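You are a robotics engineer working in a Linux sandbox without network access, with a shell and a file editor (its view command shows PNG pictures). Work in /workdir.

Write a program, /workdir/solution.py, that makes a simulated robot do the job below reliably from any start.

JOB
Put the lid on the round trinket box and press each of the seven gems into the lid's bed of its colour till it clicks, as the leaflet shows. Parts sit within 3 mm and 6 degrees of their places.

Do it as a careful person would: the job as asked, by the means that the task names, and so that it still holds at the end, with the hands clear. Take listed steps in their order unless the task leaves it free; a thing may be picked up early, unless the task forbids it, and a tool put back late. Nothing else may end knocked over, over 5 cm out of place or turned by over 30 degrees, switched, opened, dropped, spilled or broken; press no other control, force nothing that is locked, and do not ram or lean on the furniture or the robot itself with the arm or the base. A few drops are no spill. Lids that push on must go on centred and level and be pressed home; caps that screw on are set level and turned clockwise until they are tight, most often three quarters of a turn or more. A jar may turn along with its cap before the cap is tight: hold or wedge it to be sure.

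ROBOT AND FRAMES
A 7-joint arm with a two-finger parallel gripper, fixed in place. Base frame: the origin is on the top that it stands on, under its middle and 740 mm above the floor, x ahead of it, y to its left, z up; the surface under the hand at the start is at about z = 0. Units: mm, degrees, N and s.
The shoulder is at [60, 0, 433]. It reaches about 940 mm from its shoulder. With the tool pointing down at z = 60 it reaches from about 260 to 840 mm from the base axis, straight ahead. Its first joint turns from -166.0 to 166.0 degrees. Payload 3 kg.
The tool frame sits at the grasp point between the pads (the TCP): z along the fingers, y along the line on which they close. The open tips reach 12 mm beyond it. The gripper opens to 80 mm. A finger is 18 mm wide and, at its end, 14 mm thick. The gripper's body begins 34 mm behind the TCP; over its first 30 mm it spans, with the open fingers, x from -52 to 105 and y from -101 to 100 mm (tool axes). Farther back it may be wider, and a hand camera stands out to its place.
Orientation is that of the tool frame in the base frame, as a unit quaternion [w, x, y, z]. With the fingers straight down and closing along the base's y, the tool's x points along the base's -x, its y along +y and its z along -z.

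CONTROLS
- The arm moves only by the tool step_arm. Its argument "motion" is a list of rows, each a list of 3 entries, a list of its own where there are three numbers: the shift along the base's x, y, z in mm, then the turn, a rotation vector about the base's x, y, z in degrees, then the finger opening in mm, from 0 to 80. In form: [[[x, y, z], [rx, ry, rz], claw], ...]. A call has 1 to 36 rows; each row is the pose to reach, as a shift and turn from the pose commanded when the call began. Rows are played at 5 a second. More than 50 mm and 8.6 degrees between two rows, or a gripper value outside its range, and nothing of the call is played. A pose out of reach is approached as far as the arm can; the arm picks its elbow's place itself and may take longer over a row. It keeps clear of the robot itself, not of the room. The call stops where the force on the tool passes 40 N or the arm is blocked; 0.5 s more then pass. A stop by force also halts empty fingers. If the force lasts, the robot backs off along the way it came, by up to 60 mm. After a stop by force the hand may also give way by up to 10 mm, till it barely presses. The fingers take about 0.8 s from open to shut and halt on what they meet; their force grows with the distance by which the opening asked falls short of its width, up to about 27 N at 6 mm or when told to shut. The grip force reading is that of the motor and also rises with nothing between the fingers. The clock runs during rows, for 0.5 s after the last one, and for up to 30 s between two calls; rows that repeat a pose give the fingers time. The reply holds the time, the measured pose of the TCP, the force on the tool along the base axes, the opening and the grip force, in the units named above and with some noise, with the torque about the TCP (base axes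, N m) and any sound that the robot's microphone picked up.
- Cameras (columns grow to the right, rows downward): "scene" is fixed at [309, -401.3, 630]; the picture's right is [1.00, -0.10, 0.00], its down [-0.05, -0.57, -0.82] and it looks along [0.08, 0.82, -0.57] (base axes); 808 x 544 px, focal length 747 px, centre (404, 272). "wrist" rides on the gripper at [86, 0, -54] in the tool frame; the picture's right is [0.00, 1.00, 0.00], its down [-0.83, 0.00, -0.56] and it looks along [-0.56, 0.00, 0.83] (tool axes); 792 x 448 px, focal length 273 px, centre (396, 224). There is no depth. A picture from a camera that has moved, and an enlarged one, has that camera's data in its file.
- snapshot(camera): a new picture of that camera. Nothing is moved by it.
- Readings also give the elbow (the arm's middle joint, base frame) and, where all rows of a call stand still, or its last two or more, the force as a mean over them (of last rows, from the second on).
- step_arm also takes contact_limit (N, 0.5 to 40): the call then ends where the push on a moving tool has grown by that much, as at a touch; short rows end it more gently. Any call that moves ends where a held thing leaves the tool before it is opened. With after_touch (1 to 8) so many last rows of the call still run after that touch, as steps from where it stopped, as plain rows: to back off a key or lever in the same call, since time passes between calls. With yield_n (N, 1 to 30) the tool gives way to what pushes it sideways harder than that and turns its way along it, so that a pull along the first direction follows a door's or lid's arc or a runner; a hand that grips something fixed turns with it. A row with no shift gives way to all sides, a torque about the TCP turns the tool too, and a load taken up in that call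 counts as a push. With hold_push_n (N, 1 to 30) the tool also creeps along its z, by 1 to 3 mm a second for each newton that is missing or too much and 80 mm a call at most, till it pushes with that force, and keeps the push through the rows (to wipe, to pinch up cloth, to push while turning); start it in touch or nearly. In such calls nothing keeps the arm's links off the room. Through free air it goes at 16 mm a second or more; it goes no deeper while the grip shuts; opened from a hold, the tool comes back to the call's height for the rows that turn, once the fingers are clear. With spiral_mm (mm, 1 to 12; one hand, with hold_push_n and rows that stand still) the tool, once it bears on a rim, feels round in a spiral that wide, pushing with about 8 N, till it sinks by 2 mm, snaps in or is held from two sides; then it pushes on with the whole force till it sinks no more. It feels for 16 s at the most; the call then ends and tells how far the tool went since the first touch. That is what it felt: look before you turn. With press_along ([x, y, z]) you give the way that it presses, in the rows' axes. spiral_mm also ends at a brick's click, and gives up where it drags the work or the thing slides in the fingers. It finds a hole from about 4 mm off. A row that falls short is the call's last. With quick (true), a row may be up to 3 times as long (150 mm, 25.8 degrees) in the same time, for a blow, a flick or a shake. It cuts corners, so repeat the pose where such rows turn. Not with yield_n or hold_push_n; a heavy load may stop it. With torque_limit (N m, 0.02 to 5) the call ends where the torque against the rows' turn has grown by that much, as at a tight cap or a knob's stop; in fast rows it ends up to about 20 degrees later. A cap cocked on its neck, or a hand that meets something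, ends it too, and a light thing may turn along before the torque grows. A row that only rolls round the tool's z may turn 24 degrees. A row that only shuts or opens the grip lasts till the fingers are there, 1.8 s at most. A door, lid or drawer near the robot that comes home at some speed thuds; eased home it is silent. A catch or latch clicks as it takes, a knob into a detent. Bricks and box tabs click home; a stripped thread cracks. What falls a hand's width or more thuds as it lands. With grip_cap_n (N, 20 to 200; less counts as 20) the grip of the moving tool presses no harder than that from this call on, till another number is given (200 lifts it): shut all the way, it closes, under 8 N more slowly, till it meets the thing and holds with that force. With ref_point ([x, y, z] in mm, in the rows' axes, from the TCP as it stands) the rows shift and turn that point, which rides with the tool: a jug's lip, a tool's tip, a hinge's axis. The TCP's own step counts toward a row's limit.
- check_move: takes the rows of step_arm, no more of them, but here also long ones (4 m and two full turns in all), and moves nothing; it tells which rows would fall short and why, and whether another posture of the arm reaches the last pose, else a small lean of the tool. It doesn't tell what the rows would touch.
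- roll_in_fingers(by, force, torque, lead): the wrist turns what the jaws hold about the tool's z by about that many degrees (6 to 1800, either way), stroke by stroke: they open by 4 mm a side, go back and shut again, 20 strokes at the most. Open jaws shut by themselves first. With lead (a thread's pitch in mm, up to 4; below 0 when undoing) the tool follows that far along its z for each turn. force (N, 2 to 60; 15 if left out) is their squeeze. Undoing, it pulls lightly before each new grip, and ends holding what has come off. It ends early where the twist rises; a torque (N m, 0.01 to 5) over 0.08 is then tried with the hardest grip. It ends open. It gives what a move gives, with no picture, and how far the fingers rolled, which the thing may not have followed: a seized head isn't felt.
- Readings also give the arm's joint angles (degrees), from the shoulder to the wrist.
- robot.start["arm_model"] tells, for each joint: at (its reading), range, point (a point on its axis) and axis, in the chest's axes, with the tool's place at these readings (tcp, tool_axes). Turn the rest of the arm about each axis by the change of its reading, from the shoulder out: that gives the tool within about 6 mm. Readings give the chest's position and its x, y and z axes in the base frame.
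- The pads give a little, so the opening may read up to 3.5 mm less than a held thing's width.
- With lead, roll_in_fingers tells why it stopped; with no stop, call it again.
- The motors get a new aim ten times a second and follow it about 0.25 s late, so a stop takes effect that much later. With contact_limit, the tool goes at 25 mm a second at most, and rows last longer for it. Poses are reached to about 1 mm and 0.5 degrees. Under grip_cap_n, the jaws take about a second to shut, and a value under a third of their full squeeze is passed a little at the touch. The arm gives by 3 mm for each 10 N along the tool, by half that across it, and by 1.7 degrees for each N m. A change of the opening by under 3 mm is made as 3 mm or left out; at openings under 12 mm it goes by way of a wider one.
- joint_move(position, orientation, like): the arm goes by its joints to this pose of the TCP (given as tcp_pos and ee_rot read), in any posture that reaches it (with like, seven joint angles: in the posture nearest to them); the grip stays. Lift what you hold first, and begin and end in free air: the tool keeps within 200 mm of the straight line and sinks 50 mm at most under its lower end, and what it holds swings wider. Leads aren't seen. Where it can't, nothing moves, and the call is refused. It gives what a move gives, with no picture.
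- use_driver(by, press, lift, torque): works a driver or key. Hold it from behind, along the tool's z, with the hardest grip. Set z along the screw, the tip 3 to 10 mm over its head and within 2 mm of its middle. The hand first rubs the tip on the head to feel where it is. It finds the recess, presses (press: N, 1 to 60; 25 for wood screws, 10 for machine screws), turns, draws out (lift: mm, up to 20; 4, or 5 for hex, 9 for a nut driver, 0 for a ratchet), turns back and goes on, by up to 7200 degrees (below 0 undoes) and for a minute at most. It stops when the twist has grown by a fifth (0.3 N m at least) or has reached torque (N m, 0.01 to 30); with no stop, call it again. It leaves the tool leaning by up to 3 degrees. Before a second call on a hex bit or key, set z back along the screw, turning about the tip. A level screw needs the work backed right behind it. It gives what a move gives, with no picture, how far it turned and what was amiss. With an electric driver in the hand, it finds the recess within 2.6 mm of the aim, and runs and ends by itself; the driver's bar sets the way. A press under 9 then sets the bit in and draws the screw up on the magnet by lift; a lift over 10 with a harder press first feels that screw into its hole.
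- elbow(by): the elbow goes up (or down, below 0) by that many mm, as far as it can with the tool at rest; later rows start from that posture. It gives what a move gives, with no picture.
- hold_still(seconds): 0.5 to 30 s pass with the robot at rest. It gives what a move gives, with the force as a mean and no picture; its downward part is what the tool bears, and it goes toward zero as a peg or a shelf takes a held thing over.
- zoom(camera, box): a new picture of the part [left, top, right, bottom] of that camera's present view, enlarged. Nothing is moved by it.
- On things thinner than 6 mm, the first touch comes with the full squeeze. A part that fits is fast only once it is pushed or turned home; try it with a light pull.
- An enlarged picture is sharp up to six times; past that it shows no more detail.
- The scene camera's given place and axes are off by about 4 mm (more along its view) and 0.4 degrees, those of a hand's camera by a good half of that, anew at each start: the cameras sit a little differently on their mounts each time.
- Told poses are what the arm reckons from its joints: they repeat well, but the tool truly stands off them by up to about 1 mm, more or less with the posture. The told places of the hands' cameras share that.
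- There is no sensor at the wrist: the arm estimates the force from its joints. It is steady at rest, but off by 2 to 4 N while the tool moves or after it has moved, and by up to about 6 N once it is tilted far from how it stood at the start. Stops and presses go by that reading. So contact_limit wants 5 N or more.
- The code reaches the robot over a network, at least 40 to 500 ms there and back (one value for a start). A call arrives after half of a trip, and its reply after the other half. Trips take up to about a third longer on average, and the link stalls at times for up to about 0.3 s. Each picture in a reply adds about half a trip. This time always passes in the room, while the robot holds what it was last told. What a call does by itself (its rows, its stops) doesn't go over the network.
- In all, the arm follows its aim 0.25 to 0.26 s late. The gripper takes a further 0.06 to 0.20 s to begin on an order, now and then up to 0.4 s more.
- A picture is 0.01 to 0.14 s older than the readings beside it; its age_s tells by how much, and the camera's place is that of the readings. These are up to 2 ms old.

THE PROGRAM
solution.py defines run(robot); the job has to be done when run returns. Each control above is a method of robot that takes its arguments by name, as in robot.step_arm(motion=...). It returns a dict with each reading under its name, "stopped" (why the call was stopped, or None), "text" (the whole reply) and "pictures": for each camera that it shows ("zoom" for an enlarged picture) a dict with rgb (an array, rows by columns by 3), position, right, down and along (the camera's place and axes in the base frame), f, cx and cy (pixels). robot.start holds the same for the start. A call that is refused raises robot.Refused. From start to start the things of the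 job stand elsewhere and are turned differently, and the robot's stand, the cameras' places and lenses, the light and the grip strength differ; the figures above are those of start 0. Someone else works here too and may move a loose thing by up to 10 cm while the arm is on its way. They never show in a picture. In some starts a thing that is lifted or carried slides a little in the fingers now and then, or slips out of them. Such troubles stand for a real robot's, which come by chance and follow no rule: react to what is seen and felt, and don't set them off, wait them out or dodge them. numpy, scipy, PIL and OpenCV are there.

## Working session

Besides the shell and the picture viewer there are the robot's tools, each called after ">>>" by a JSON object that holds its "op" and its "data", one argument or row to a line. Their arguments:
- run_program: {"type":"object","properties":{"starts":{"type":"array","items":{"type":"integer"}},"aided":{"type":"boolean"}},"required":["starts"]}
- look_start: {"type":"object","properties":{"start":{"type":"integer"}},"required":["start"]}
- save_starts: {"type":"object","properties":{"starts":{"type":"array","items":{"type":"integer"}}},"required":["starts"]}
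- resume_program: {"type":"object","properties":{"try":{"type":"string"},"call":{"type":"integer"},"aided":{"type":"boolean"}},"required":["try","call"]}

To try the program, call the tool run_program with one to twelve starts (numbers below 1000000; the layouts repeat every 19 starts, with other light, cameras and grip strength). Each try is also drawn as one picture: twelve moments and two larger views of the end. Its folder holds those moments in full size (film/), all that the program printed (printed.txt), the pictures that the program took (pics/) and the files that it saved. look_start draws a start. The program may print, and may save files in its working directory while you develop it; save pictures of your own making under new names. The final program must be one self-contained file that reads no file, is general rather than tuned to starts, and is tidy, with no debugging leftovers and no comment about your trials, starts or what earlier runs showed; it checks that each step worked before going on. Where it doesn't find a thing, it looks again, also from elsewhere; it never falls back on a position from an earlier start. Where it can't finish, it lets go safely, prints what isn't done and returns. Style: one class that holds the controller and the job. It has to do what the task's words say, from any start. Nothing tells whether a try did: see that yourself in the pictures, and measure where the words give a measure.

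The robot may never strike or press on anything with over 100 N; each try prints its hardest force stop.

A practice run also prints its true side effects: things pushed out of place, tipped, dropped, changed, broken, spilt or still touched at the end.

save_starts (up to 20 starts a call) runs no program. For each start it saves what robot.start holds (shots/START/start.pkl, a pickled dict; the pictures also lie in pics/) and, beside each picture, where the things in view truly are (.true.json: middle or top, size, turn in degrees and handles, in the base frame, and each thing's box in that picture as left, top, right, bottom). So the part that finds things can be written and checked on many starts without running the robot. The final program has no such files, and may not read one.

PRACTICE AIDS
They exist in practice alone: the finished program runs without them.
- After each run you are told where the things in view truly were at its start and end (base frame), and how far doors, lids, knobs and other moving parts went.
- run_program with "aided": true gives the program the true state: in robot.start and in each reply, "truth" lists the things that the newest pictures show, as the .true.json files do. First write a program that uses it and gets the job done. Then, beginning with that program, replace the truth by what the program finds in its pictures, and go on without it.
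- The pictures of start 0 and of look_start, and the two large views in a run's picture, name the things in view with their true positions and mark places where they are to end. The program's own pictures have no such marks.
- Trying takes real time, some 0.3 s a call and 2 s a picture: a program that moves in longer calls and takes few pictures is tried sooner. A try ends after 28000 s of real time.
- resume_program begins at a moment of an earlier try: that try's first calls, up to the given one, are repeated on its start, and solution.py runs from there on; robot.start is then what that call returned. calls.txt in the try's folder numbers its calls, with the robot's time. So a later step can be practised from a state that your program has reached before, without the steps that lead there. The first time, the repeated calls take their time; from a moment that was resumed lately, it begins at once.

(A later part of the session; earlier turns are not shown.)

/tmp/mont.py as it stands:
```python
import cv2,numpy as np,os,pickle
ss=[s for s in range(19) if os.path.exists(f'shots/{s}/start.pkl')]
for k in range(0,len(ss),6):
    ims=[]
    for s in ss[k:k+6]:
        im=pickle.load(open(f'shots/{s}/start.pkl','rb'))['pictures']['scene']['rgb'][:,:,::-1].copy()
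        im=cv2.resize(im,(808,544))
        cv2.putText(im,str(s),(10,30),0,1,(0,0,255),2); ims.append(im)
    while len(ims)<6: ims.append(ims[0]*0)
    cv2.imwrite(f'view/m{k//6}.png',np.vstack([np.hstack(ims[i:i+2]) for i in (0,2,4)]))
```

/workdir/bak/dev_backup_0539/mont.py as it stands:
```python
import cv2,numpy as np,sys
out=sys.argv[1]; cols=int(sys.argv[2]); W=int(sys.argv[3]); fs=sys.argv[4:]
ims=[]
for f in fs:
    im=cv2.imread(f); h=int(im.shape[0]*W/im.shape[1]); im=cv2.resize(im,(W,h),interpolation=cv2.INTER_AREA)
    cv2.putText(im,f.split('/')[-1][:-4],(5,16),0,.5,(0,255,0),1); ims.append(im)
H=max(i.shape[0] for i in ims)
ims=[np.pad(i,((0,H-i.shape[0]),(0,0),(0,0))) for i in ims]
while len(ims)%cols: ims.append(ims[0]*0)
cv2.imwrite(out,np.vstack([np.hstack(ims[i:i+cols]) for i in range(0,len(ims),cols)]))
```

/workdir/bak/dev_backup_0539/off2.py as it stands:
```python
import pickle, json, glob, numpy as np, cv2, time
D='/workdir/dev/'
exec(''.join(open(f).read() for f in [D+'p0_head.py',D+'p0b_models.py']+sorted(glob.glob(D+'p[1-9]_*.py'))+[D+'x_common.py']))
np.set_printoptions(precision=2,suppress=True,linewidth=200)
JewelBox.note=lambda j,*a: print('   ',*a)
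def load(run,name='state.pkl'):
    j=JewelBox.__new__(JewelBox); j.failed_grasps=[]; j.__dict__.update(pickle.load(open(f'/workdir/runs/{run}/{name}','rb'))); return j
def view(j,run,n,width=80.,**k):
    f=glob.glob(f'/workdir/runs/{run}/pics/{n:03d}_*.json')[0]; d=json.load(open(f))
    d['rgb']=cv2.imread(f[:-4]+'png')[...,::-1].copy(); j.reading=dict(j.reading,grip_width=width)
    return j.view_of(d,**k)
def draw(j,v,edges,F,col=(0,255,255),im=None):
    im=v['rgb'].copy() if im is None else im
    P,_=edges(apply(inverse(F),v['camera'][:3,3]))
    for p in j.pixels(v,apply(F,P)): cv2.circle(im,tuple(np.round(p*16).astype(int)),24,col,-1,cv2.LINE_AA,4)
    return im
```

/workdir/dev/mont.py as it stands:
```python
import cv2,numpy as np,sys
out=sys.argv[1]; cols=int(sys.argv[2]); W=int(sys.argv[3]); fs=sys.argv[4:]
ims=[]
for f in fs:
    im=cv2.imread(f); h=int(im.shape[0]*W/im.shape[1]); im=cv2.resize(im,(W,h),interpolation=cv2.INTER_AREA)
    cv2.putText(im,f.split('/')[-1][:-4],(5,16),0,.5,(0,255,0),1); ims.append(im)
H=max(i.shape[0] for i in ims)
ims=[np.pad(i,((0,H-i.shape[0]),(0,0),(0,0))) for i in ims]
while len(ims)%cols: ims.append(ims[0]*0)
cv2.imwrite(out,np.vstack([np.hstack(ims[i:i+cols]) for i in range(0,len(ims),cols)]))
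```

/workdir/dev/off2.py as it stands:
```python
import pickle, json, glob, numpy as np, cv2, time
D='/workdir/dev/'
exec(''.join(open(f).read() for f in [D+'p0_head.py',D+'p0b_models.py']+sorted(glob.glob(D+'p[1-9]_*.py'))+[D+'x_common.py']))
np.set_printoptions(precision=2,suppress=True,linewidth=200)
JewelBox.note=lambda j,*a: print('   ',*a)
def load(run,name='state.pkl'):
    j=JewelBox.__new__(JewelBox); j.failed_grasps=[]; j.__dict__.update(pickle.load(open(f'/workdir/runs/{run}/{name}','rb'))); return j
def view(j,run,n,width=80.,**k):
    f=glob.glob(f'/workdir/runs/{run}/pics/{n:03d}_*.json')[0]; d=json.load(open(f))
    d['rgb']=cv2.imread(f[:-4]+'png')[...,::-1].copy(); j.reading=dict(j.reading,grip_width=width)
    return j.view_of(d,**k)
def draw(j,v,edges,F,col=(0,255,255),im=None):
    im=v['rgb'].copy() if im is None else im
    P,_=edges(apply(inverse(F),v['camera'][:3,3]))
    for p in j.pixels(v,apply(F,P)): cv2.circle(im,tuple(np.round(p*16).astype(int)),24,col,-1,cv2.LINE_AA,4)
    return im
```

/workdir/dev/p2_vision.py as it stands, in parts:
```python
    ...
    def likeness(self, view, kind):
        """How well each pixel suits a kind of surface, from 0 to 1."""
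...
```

```bash
cd /workdir; for s in 3 5; do echo "--- $s"; cut -c1-170 runs/021_start$s/notes.txt; grep "TRUTH trinket" runs/021_start$s/log.txt; done; echo; cut -c1-150 runs/021_start2/notes.txt | grep -E "DROP|locate_lid|lid at|in_bed|recogn|==" | sed 's/| F.*//' | head -70
```

```text
--- 3
[41 #25] locate_lid [0, 0, 0, 0, 0, 0] 0.85 [ 194.  -230.5   23.5] [ 194.5 -229.9   23.8] 0.2 | F [1, -1, 0] w 79.9  
[41 #25] lid at [ 194.5 -229.9   23.8] [  0.1  -0.1 -96.4] | F [1, -1, 0] w 79.9  
[41 #25] take_lid 9 21.69994373707927 0.3012962942770978 | F [1, -1, 0] w 79.9  
[45 #28] confirm_lid 0.84 [ 0.  -0.3 -0.2] [-0.1  0.2  0. ] | F [0, 0, -1] w 56.1  
[56 #36] #### DROPPED lid [ 198. -343.   98.] d 112 | F [0, -2, -1] w 35.0  
[58 #36] STOP [ 198. -343.  114.] [] | F [0, -2, -1] w 0.0 the held thing left the tool 
[66 #42] locate_lid [0, 0, 0, 0, 0, 0] 0.05 [ 194.1 -229.9   23.6] [ 182.9 -231.    22.3] 4.3 | F [0, -1, -1] w 79.9  
[66 #42] locate_lid [8, 8, 8, 6, 6, 8] 0.04 [ 194.7 -236.4   23.5] [ 194.8 -235.7   29.4] 3.4 | F [0, -1, -1] w 79.9  
[66 #42] locate_lid [20, 20, 20, 35, 35, 15] 0.04 [ 188.7 -244.9   23.9] [ 191.7 -243.8   28.9] 16.7 | F [0, -1, -1] w 79.9  
[89 #53] locate_lid [0, 0, 0, 0, 0, 0] 0.91 [ 200.7 -337.    42. ] [ 200.1 -335.8   44.8] 24.3 | F [0, 1, -1] w 79.9  
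[89 #53] lid at [ 200.1 -335.8   44.8] [-21.9 -16.2 -93.7] | F [0, 1, -1] w 79.9  
[89 #53] take_lid 0 21.95708352957549 inf | F [0, 1, -1] w 79.9  
[102 #56] STOP [ 202. -331.   97.] ['out of reach, approached as far as the arm can: row 4 (row 4: joint 6, 7 at its end (1 is at the shoulder); short by 14.0 mm and 1.0 
[102 #57] confirm_lid 0.89 [-0.7 -0.1  0.2] [-0.1 -0.2  0.1] | F [2, -1, 0] w 56.1  
[103 #58] STOP [ 204. -331.   90.] ['out of reach, approached as far as the arm can: row 4 (row 4: joint 6, 7 at its end (1 is at the shoulder); short by 5.0 mm and 1.0 d
[120 #68] locate_lid [0, 0, 0, 0, 0, 0] 0.89 [ 200.  -335.    44.7] [ 200.3 -335.6   44.9] 24.2 | F [2, -2, -2] w 79.5  
[120 #68] lid at [ 200.3 -335.6   44.9] [-21.9 -16.3 -93.7] | F [2, -2, -2] w 79.5  
[120 #68] take_lid 0 22.15492926883177 inf | F [2, -2, -2] w 79.5  
[130 #71] STOP [ 202. -330.   98.] ['out of reach, approached as far as the arm can: row 4 (row 4: joint 6, 7 at its end (1 is at the shoulder); short by 14.0 mm and 1.0 
[130 #72] confirm_lid 0.89 [-0.7 -0.3  0. ] [-0.  -0.2  0.1] | F [1, -2, 0] w 55.4  
[132 #73] STOP [ 203. -331.   90.] ['out of reach, approached as far as the arm can: row 4 (row 4: joint 6, 7 at its end (1 is at the shoulder); short by 5.0 mm and 1.0 d
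[149 #83] locate_lid [0, 0, 0, 0, 0, 0] 0.88 [ 200.1 -335.    44.6] [ 200.3 -335.6   44.9] 24.3 | F [1, 0, 0] w 79.9  
[149 #83] lid at [ 200.3 -335.6   44.9] [-21.9 -16.2 -93.7] | F [1, 0, 0] w 79.9  
[149 #83] take_lid 0 22.219159696835018 inf | F [1, 0, 0] w 79.9  
[159 #86] STOP [ 203. -330.   97.] ['out of reach, approached as far as the arm can: row 4 (row 4: joint 6, 7 at its end (1 is at the shoulder); short by 15.0 mm and 1.0 
[159 #87] confirm_lid 0.89 [-0.6 -0.1  0. ] [-0.  -0.1  0. ] | F [3, 0, 0] w 56.1  
[160 #88] STOP [ 204. -331.   90.] ['out of reach, approached as far as the arm can: row 4 (row 4: joint 6, 7 at its end (1 is at the shoulder); short by 5.0 mm and 1.0 d
[178 #98] locate_lid [0, 0, 0, 0, 0, 0] 0.89 [ 200.2 -335.    44.7] [ 200.1 -335.8   44.9] 24.3 | F [2, -1, 0] w 79.5  
[178 #98] lid at [ 200.1 -335.8   44.9] [-21.9 -16.3 -93.7] | F [2, -1, 0] w 79.5  
[178 #98] take_lid 0 22.05938422592709 inf | F [2, -1, 0] w 79.5  
[191 #101] STOP [ 202. -330.   97.] ['out of reach, approached as far as the arm can: row 4 (row 4: joint 6, 7 at its end (1 is at the shoulder); short by 14.0 mm and 1.0
[191 #102] confirm_lid 0.88 [-0.7 -0.2 -0. ] [-0.  -0.2  0. ] | F [2, -1, 0] w 56.4  
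[192 #103] STOP [ 203. -331.   90.] ['out of reach, approached as far as the arm can: row 4 (row 4: joint 6, 7 at its end (1 is at the shoulder); short by 5.0 mm and 1.0 
[211 #114] locate_lid [0, 0, 0, 0, 0, 0] 0.89 [ 200.  -335.1   44.6] [ 200.3 -335.7   45. ] 24.3 | F [1, -1, -1] w 79.5  
[211 #114] lid at [ 200.3 -335.7   45. ] [-21.9 -16.3 -93.7] | F [1, -1, -1] w 79.5  
[211 #114] take_lid 0 22.216246850731345 inf | F [1, -1, -1] w 79.5  
[223 #117] STOP [ 203. -330.  103.] ['out of reach, approached as far as the arm can: row 3 (row 3: joint 6, 7 at its end (1 is at the shoulder); short by 7.0 mm and 1.0 
[223 #118] confirm_lid 0.9 [-0.8 -0.1  0. ] [ 0.  -0.1  0.1] | F [2, -1, 2] w 56.4  
[225 #119] STOP [ 204. -330.   93.] ['out of reach, approached as far as the arm can: row 5 (row 5: joint 6, 7 at its end (1 is at the shoulder); short by 5.0 mm and 1.0 
   TRUTH trinket box lid [194.0, -230.0, 26.0] -96.0 0
   TRUTH trinket box lid [194.0, -230.0, 31.0] -96.0 0
   TRUTH trinket box lid [192.0, -290.0, 85.0] -96.0 0
   TRUTH trinket box lid [198.0, -343.0, 84.0] -95.0 0
   TRUTH trinket box lid [200.0, -335.0, 47.0] -95.0 24
--- 5
[45 #25] locate_lid [0, 0, 0, 0, 0, 0] 0.88 [ 250.8 -152.3   23.5] [ 250.2 -150.7   24. ] 0.3 | F [0, 1, 0] w 80.1  
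[45 #25] lid at [ 250.2 -150.7   24. ] [   0.3    0.  -100.5] | F [0, 1, 0] w 80.1  
[45 #25] take_lid 12 12.3865448721713 0.2955158661509614 | F [0, 1, 0] w 80.1  
[50 #28] confirm_lid 0.9 [-0.1 -0.5 -0.2] [-0.2 -0.1  0. ] | F [0, 0, -1] w 55.9  
[64 #36] #### DROPPED lid [ 264. -398.   98.] d 25 | F [-1, -1, -1] w 35.1  
[66 #36] STOP [ 264. -398.  114.] [] | F [-1, -1, -1] w 0.0 the held thing left the tool 
[79 #44] locate_lid [0, 0, 0, 0, 0, 0] 0.02 [ 249.7 -150.5   23.8] [ 250.6 -148.8   22.6] 1.7 | F [-2, 1, 0] w 80.1  
[79 #44] locate_lid [8, 8, 8, 6, 6, 8] 0.02 [ 248.3 -152.    23.4] [ 246.6 -151.1   22.6] 2.3 | F [-2, 1, 0] w 80.1  
[79 #44] locate_lid [20, 20, 20, 35, 35, 15] 0.03 [ 246.3 -162.1   22.8] [ 242.8 -164.    25.7] 16.0 | F [-2, 1, 0] w 80.1  
[107 #57] locate_lid [0, 0, 0, 0, 0, 0] 0.08 [ 390.9 -243.    42. ] [ 388.9 -246.1   47.2] 2.1 | F [1, 1, 1] w 80.1  
[107 #57] locate_lid [8, 8, 8, 6, 6, 8] 0.08 [ 395.2 -246.4   36.9] [ 395.6 -248.    36.9] 2.6 | F [1, 1, 1] w 80.1  
[107 #57] locate_lid [20, 20, 20, 35, 35, 15] 0.11 [ 407.3 -250.8   50. ] [ 410.5 -253.4   48.7] 43.6 | F [1, 1, 1] w 80.1  
[138 #73] locate_lid [0, 0, 0, 0, 0, 0] 0.14 [ 466.9 -390.1   63.5] [ 465.5 -390.6   64.5] 3.0 | F [-1, 0, 1] w 80.1  
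[138 #73] locate_lid [8, 8, 8, 6, 6, 8] 0.13 [ 459.6 -390.4   72.1] [ 461.7 -389.5   74.3] 9.7 | F [-1, 0, 1] w 80.1  
[138 #73] locate_lid [20, 20, 20, 35, 35, 15] 0.19 [ 477.6 -395.9   42.6] [ 477.  -395.6   45.1] 30.9 | F [-1, 0, 1] w 80.1  
[165 #85] locate_lid [0, 0, 0, 0, 0, 0] 0.1 [ 540.4 -521.2   63.5] [ 541.3 -522.8   61.3] 6.2 | F [0, -1, -2] w 80.1  
[165 #85] locate_lid [8, 8, 8, 6, 6, 8] 0.09 [ 535.8 -521.8   62.4] [ 533.3 -521.    63.8] 4.5 | F [0, -1, -2] w 80.1  
[165 #85] locate_lid [20, 20, 20, 35, 35, 15] 0.09 [ 531.5 -536.4   65.8] [ 531.1 -534.5   70. ] 1.5 | F [0, -1, -2] w 80.1  
   TRUTH trinket box lid [250.0, -151.0, 26.0] -101.0 0
   TRUTH trinket box lid [251.0, -151.0, 25.0] -101.0 0
   TRUTH trinket box lid [250.0, -151.0, 30.0] -101.0 0
   TRUTH trinket box lid [249.0, -212.0, 85.0] -101.0 0
   TRUTH trinket box lid [264.0, -399.0, 84.0] -92.0 0
   TRUTH trinket box lid [264.0, -399.0, 70.0] -92.0 0

[40 #24] locate_lid [0, 0, 0, 0, 0, 0] 0.86 [ 191.9 -209.7   23.5] [ 192.2 -209.2   23.6] 0.0 
[40 #24] lid at [ 192.2 -209.2   23.6] [ -0.   -0.  -95.9] 
[56 #35] #### DROPPED lid [ 197. -386.   99.] d 21 
[69 #43] locate_lid [0, 0, 0, 0, 0, 0] 0.02 [ 191.8 -209.    23.6] [ 180.4 -209.1   25.5] 2.2 
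[69 #43] locate_lid [8, 8, 8, 6, 6, 8] 0.03 [ 186.9 -210.4   24.8] [ 179.7 -209.5   25.7] 1.0 
[69 #43] locate_lid [20, 20, 20, 35, 35, 15] 0.03 [ 172.7 -217.6   21.9] [ 172.8 -221.8   26.6] 19.7 
[92 #54] locate_lid [0, 0, 0, 0, 0, 0] 0.85 [ 197.6 -385.8   63.5] [ 197.  -384.8   67.6] 0.1 
[92 #54] lid at [ 197.  -384.8   67.6] [ -0.    0.2 -91.4] 
[110 #66] #### DROPPED lid [ 191. -403.   98.] d 3 
[123 #73] locate_lid [0, 0, 0, 0, 0, 0] 0.08 [ 196.8 -384.7   67.6] [ 197.7 -383.9   68.9] 6.0 
[123 #73] locate_lid [8, 8, 8, 6, 6, 8] 0.85 [ 189.  -403.1   66.8] [ 189.4 -406.3   60.6] 0.2 
[123 #73] lid at [ 189.4 -406.3   60.6] [ -0.2   0.1 -90.8] 
[145 #85] recognised yellow [ 181.6 -648.9   14.1] tilt 0 low 6.6 0.82 seen 3520 purity 1.0 3 
[156 #91] recognised green [ 115.2 -551.1   14. ] tilt 0 low 6.5 0.94 seen 3375 purity 0.92 3 
[168 #97] recognised purple [ 242.5 -663.9   14.3] tilt 0 low 6.8 0.85 seen 3390 purity 0.93 3 
[179 #103] recognised blue [ 283.8 -509.7   13.1] tilt 43 low 0.8 0.9 seen 2003 purity 0.97 3 
[191 #109] recognised red [ 255.2 -595.2   14.1] tilt 0 low 6.5 0.93 seen 3483 purity 0.98 3 
[201 #115] recognised orange [ 199.1 -545.3   14. ] tilt 0 low 6.5 0.8 seen 3478 purity 1.0 3 
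[213 #121] recognised pink [ 117.9 -634.3   14.1] tilt 0 low 6.5 0.91 seen 2650 purity 0.92 3 
[213 #121] == yellow [ 181.6 -648.9   14.1] tilt 0 low 6.6 cost 0 room 6.6 width 16.5 sink 0.0 slant 0 roll 0 seats True 
[235 #133] #### DROPPED gem [ 168. -471.  107.] d 68 
[260 #147] recognised yellow [ 181.  -504.    10.9] tilt 17 low 0.4 0.84 seen 3417 purity 1.0 3 
[260 #147] == yellow [ 181.  -504.    10.9] tilt 17 low 0.4 cost 125 room 2.3 width 16.5 sink 0.0 slant 4 roll 2 seats False 
[289 #163] recognised yellow [  -5.3 -458.7    8.2] tilt 0 low 0.6 0.8 seen 3302 purity 1.0 3 
[289 #163] == yellow [  -5.3 -458.7    8.2] tilt 0 low 0.7 cost 0 room 6.7 width 16.5 sink 0.0 slant 0 roll 0 seats True 
[305 #176] #### DROPPED gem [ 166. -447.   90.] d 48 
[368 #213] recognised green [ 115.1 -551.2   14.1] tilt 0 low 6.5 0.9 seen 3418 purity 0.91 3 
[409 #237] == orange [ 199.1 -545.3   14. ] tilt 0 low 6.5 cost 23 room 3.3 width 16.5 sink 0.0 slant 7 roll 7 seats True 
[424 #247] #### DROPPED gem [ 212. -447.  107.] d 47 
[454 #263] recognised orange [ 214.4 -439.7   65. ] tilt 130 low 55.8 0.42 seen 171 purity 0.61 3 
[499 #287] recognised green [ 115.1 -551.2   14.2] tilt 0 low 6.7 0.9 seen 3437 purity 0.85 3 
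[549 #318] recognised orange [ 215.9 -442.2   65.3] tilt 84 low 53.9 0.38 seen 1116 purity 0.6 3 
[549 #318] == red [ 255.2 -595.2   14.1] tilt 0 low 6.6 cost 0 room 6.6 width 16.5 sink 0.0 slant 0 roll 0 seats True 
[565 #328] #### DROPPED gem [ 236. -407.  106.] d 47 
[590 #342] recognised orange [ 215.9 -441.5   65.3] tilt 79 low 53.5 0.35 seen 1216 purity 0.73 3 
[646 #370] recognised pink [ 360.8 -826.5   13.1] tilt 92 low 4.5 0.18 seen 815 purity 1.0 3 
[664 #377] recognised pink [ 358.2 -832.5   10.4] tilt 65 low 0.0 0.16 seen 1954 purity 1.0 3 
[676 #383] recognised green [ 115.2 -551.3   14.3] tilt 0 low 6.7 0.91 seen 3397 purity 0.91 3 
[731 #418] recognised orange [ 216.1 -442.1   65. ] tilt 84 low 53.6 0.36 seen 1080 purity 0.6 3 
[731 #418] == purple [ 242.5 -663.9   14.3] tilt 0 low 6.8 cost 0 room 6.8 width 16.5 sink 0.0 slant 0 roll 0 seats True 
[758 #433] == blue [ 283.8 -509.7   13.1] tilt 43 low 0.8 cost 176 room 3.1 width 26.4 sink 0.0 slant 13 roll 7 seats False 
[791 #449] recognised blue [ -15.6 -473.9    7.9] tilt 0 low 0.4 0.81 seen 3183 purity 0.99 3 
[791 #449] == blue [ -15.6 -473.9    7.9] tilt 0 low 0.4 cost 0 room 6.4 width 16.5 sink 0.0 slant 0 roll 0 seats True 
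[820 #465] == green [ 115.2 -551.3   14.3] tilt 0 low 6.8 cost 0 room 6.8 width 16.5 sink 0.0 slant 0 roll 0 seats True 
[844 #480] == pink [ 117.9 -634.3   14.1] tilt 0 low 6.6 cost 0 room 6.6 width 16.5 sink 0.0 slant 0 roll 0 seats True 
[879 #501] locate_lid [0, 0, 0, 0, 0, 0] 0.72 [ 188.7 -406.5   60.6] [ 189.  -406.4   60.5] 0.1 
[879 #502] in_bed purple 0.73 [0.6 0.  0.6] [ 0.1 -3.5 -0.6] 
[879 #503] in_bed blue 0.7 [0.5 0.4 0.7] [ 1.2 -1.9  0.8] 
[879 #504] in_bed green 0.9 [1.  0.2 0.6] [ 0.5 -5.2 -0.6] 
[879 #505] in_bed pink 0.73 [0.1 0.  0.8] [-0.9 -0.4 -0.1] 
```

```bash
cd /workdir; cut -c1-150 runs/021_start12/notes.txt | grep -E "DROP|in_bed|recogn" | sed 's/| F.*//' | tail -22; grep -E "TRUTH.*(orange|yellow|red)" runs/021_start2/log.txt | tail -8; ls runs/021_start2/pics/*zoom.png | sed 's/.*\///;s/_zoom.png//' | tr '\n' ' '; python dev/mont.py view/m.png 3 520 $(ls runs/021_start2/pics/2[56]?_zoom.png | head -6)
```

```text
[66 #36] #### DROPPED lid [417. 199.  99.] d 35 
[143 #82] #### DROPPED lid [482. 189.  99.] d 34 
[235 #133] recognised yellow [631.4 238.5  13.9] tilt 0 low 6.4 0.81 seen 3517 purity 0.99 3 
[246 #139] recognised green [644.2 188.7  13.8] tilt 0 low 6.2 0.95 seen 3436 purity 0.97 3 
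[258 #145] recognised red [690.7  61.1  13.9] tilt 0 low 6.4 0.93 seen 3501 purity 0.97 3 
[269 #151] recognised pink [732.4 110.6  10.8] tilt 30 low 0.5 0.86 seen 2304 purity 0.86 3 
[280 #157] recognised purple [584.4 167.9  13.7] tilt 1 low 6.1 0.84 seen 3299 purity 0.98 3 
[292 #163] recognised blue [620.4  51.2   8. ] tilt 1 low 0.4 0.75 seen 3252 purity 0.98 3 
[303 #169] recognised orange [603.6 105.3  14.2] tilt 0 low 6.6 0.85 seen 3424 purity 1.0 3 
[319 #179] #### DROPPED gem [489. 159. 107.] d 47 
[441 #247] #### DROPPED gem [488. 206.  81.] d 46 
[563 #312] #### DROPPED gem [448. 230. 107.] d 48 
[692 #381] #### DROPPED gem [407. 206.  82.] d 47 
[880 #489] in_bed blue 0.67 [-0.2  0.3 -0.1] [0.4 4.2 1. ] 
[880 #490] in_bed green 0.8 [-0.1 -0.2 -0.3] [ 1.7  2.8 -0.7] 
[880 #491] in_bed pink 0.73 [ 0.2 -0.2  0.1] [ 1.6  1.6 -0. ] 
   TRUTH red teardrop gem [232.0, -406.0, 66.0] -91.0 0
   TRUTH orange teardrop gem [215.0, -442.0, 65.0] -83.0 45
   TRUTH orange teardrop gem [215.0, -442.0, 66.0] -83.0 45
   TRUTH red teardrop gem [232.0, -406.0, 66.0] -92.0 0
   TRUTH orange teardrop gem [215.0, -442.0, 65.0] -83.0 45
   TRUTH red teardrop gem [232.0, -407.0, 66.0] -92.0 0
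   TRUTH red teardrop gem [232.0, -406.0, 66.0] -91.0 0
   TRUTH orange teardrop gem [215.0, -441.0, 66.0] -83.0 45
013 016 020 025 027 030 033 049 053 056 060 063 065 068 073 088 092 094 097 099 101 104 106 108 111 113 115 118 120 122 125 127 129 132 134 136 139 141 143 146 148 152 166 169 171 173 175 178 180 191 193 195 198 204 205 215 217 219 222 224 226 229 231 235 237 240 243 246 248 250 252 254 257 259 261 263 265 267 269 272 274 276 278 292 294 296 298 301 304 306 308 310 312 315 317 319 321 323 325 327 330 332 334 336 338 340 342 344 346 349 351 353 355 357 359 362 364 377 379 381 383 386 388 390 392 394 396 398 400 402 405 407 410 412 414 417 421 423 425 427 429 431 434 436 438 441 444 447 449 451 454 456 458 460 462 464 468 470 476 477 485 496 498 500 503 509 510 519 525 526 534 541 542 551 554 555 556 557 558 
```

View /workdir/view/m.png

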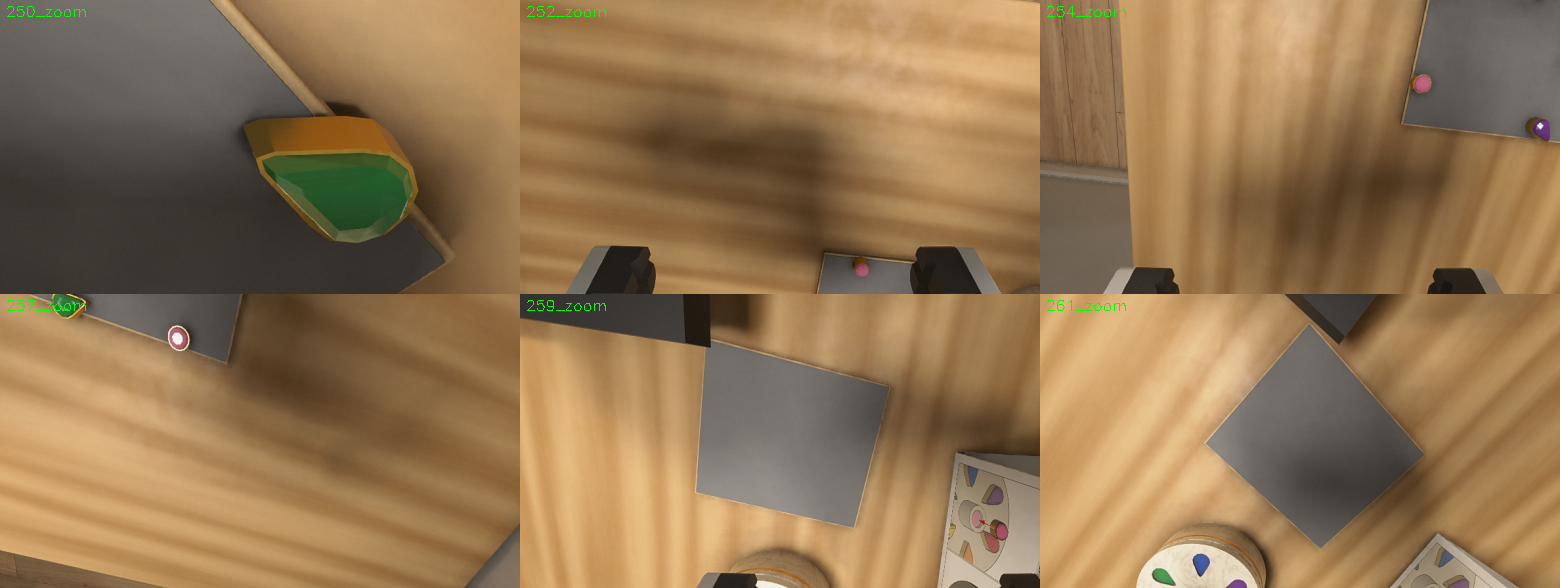

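```bash
cd /workdir; cat >> dev/off2.py <<'E'
def picmap(run):
    calls=[int(l.split()[0]) for l in open(f'/workdir/runs/{run}/log.txt') if l.split()[1:2]==['zoom']]
    pics=sorted(int(f.split('/')[-1].split('_')[0]) for f in glob.glob(f'/workdir/runs/{run}/pics/*_zoom.json'))
    return dict(zip(calls,pics))
def views_before(j,run,call,k=3,**kw):
    m=picmap(run); return [view(j,run,m[c],**kw) for c in sorted(c for c in m if c<=call)[-k:]]
def montage(ims,cols,W,out='/workdir/view/m.png'):
    ims=[cv2.resize(np.ascontiguousarray(i),(W,int(i.shape[0]*W/i.shape[1])),interpolation=cv2.INTER_AREA) for i in ims]
    H=max(i.shape[0] for i in ims); ims=[np.pad(i,((0,H-i.shape[0]),(0,0),(0,0))) for i in ims]
    while len(ims)%cols: ims.append(ims[0]*0)
    cv2.imwrite(out,np.vstack([np.hstack(ims[i:i+cols]) for i in range(0,len(ims),cols)])[...,::-1])
E
cat > dev/t12.py <<'E'
exec(open('/workdir/dev/off2.py').read())
run='021_start2'; j=load(run,'drop_247.pkl')
V=views_before(j,run,263,6)
ims=[]
for v in V:
    im=v['rgb'].copy(); ims.append(im)
for v in V[3:]:
    im=v['rgb'].copy(); m=j.likeness(v,'vivid')>0.5; im[~m]//=3; ims.append(im)
montage(ims,3,520)
E
python dev/t12.py
```

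```text
(no output)
```

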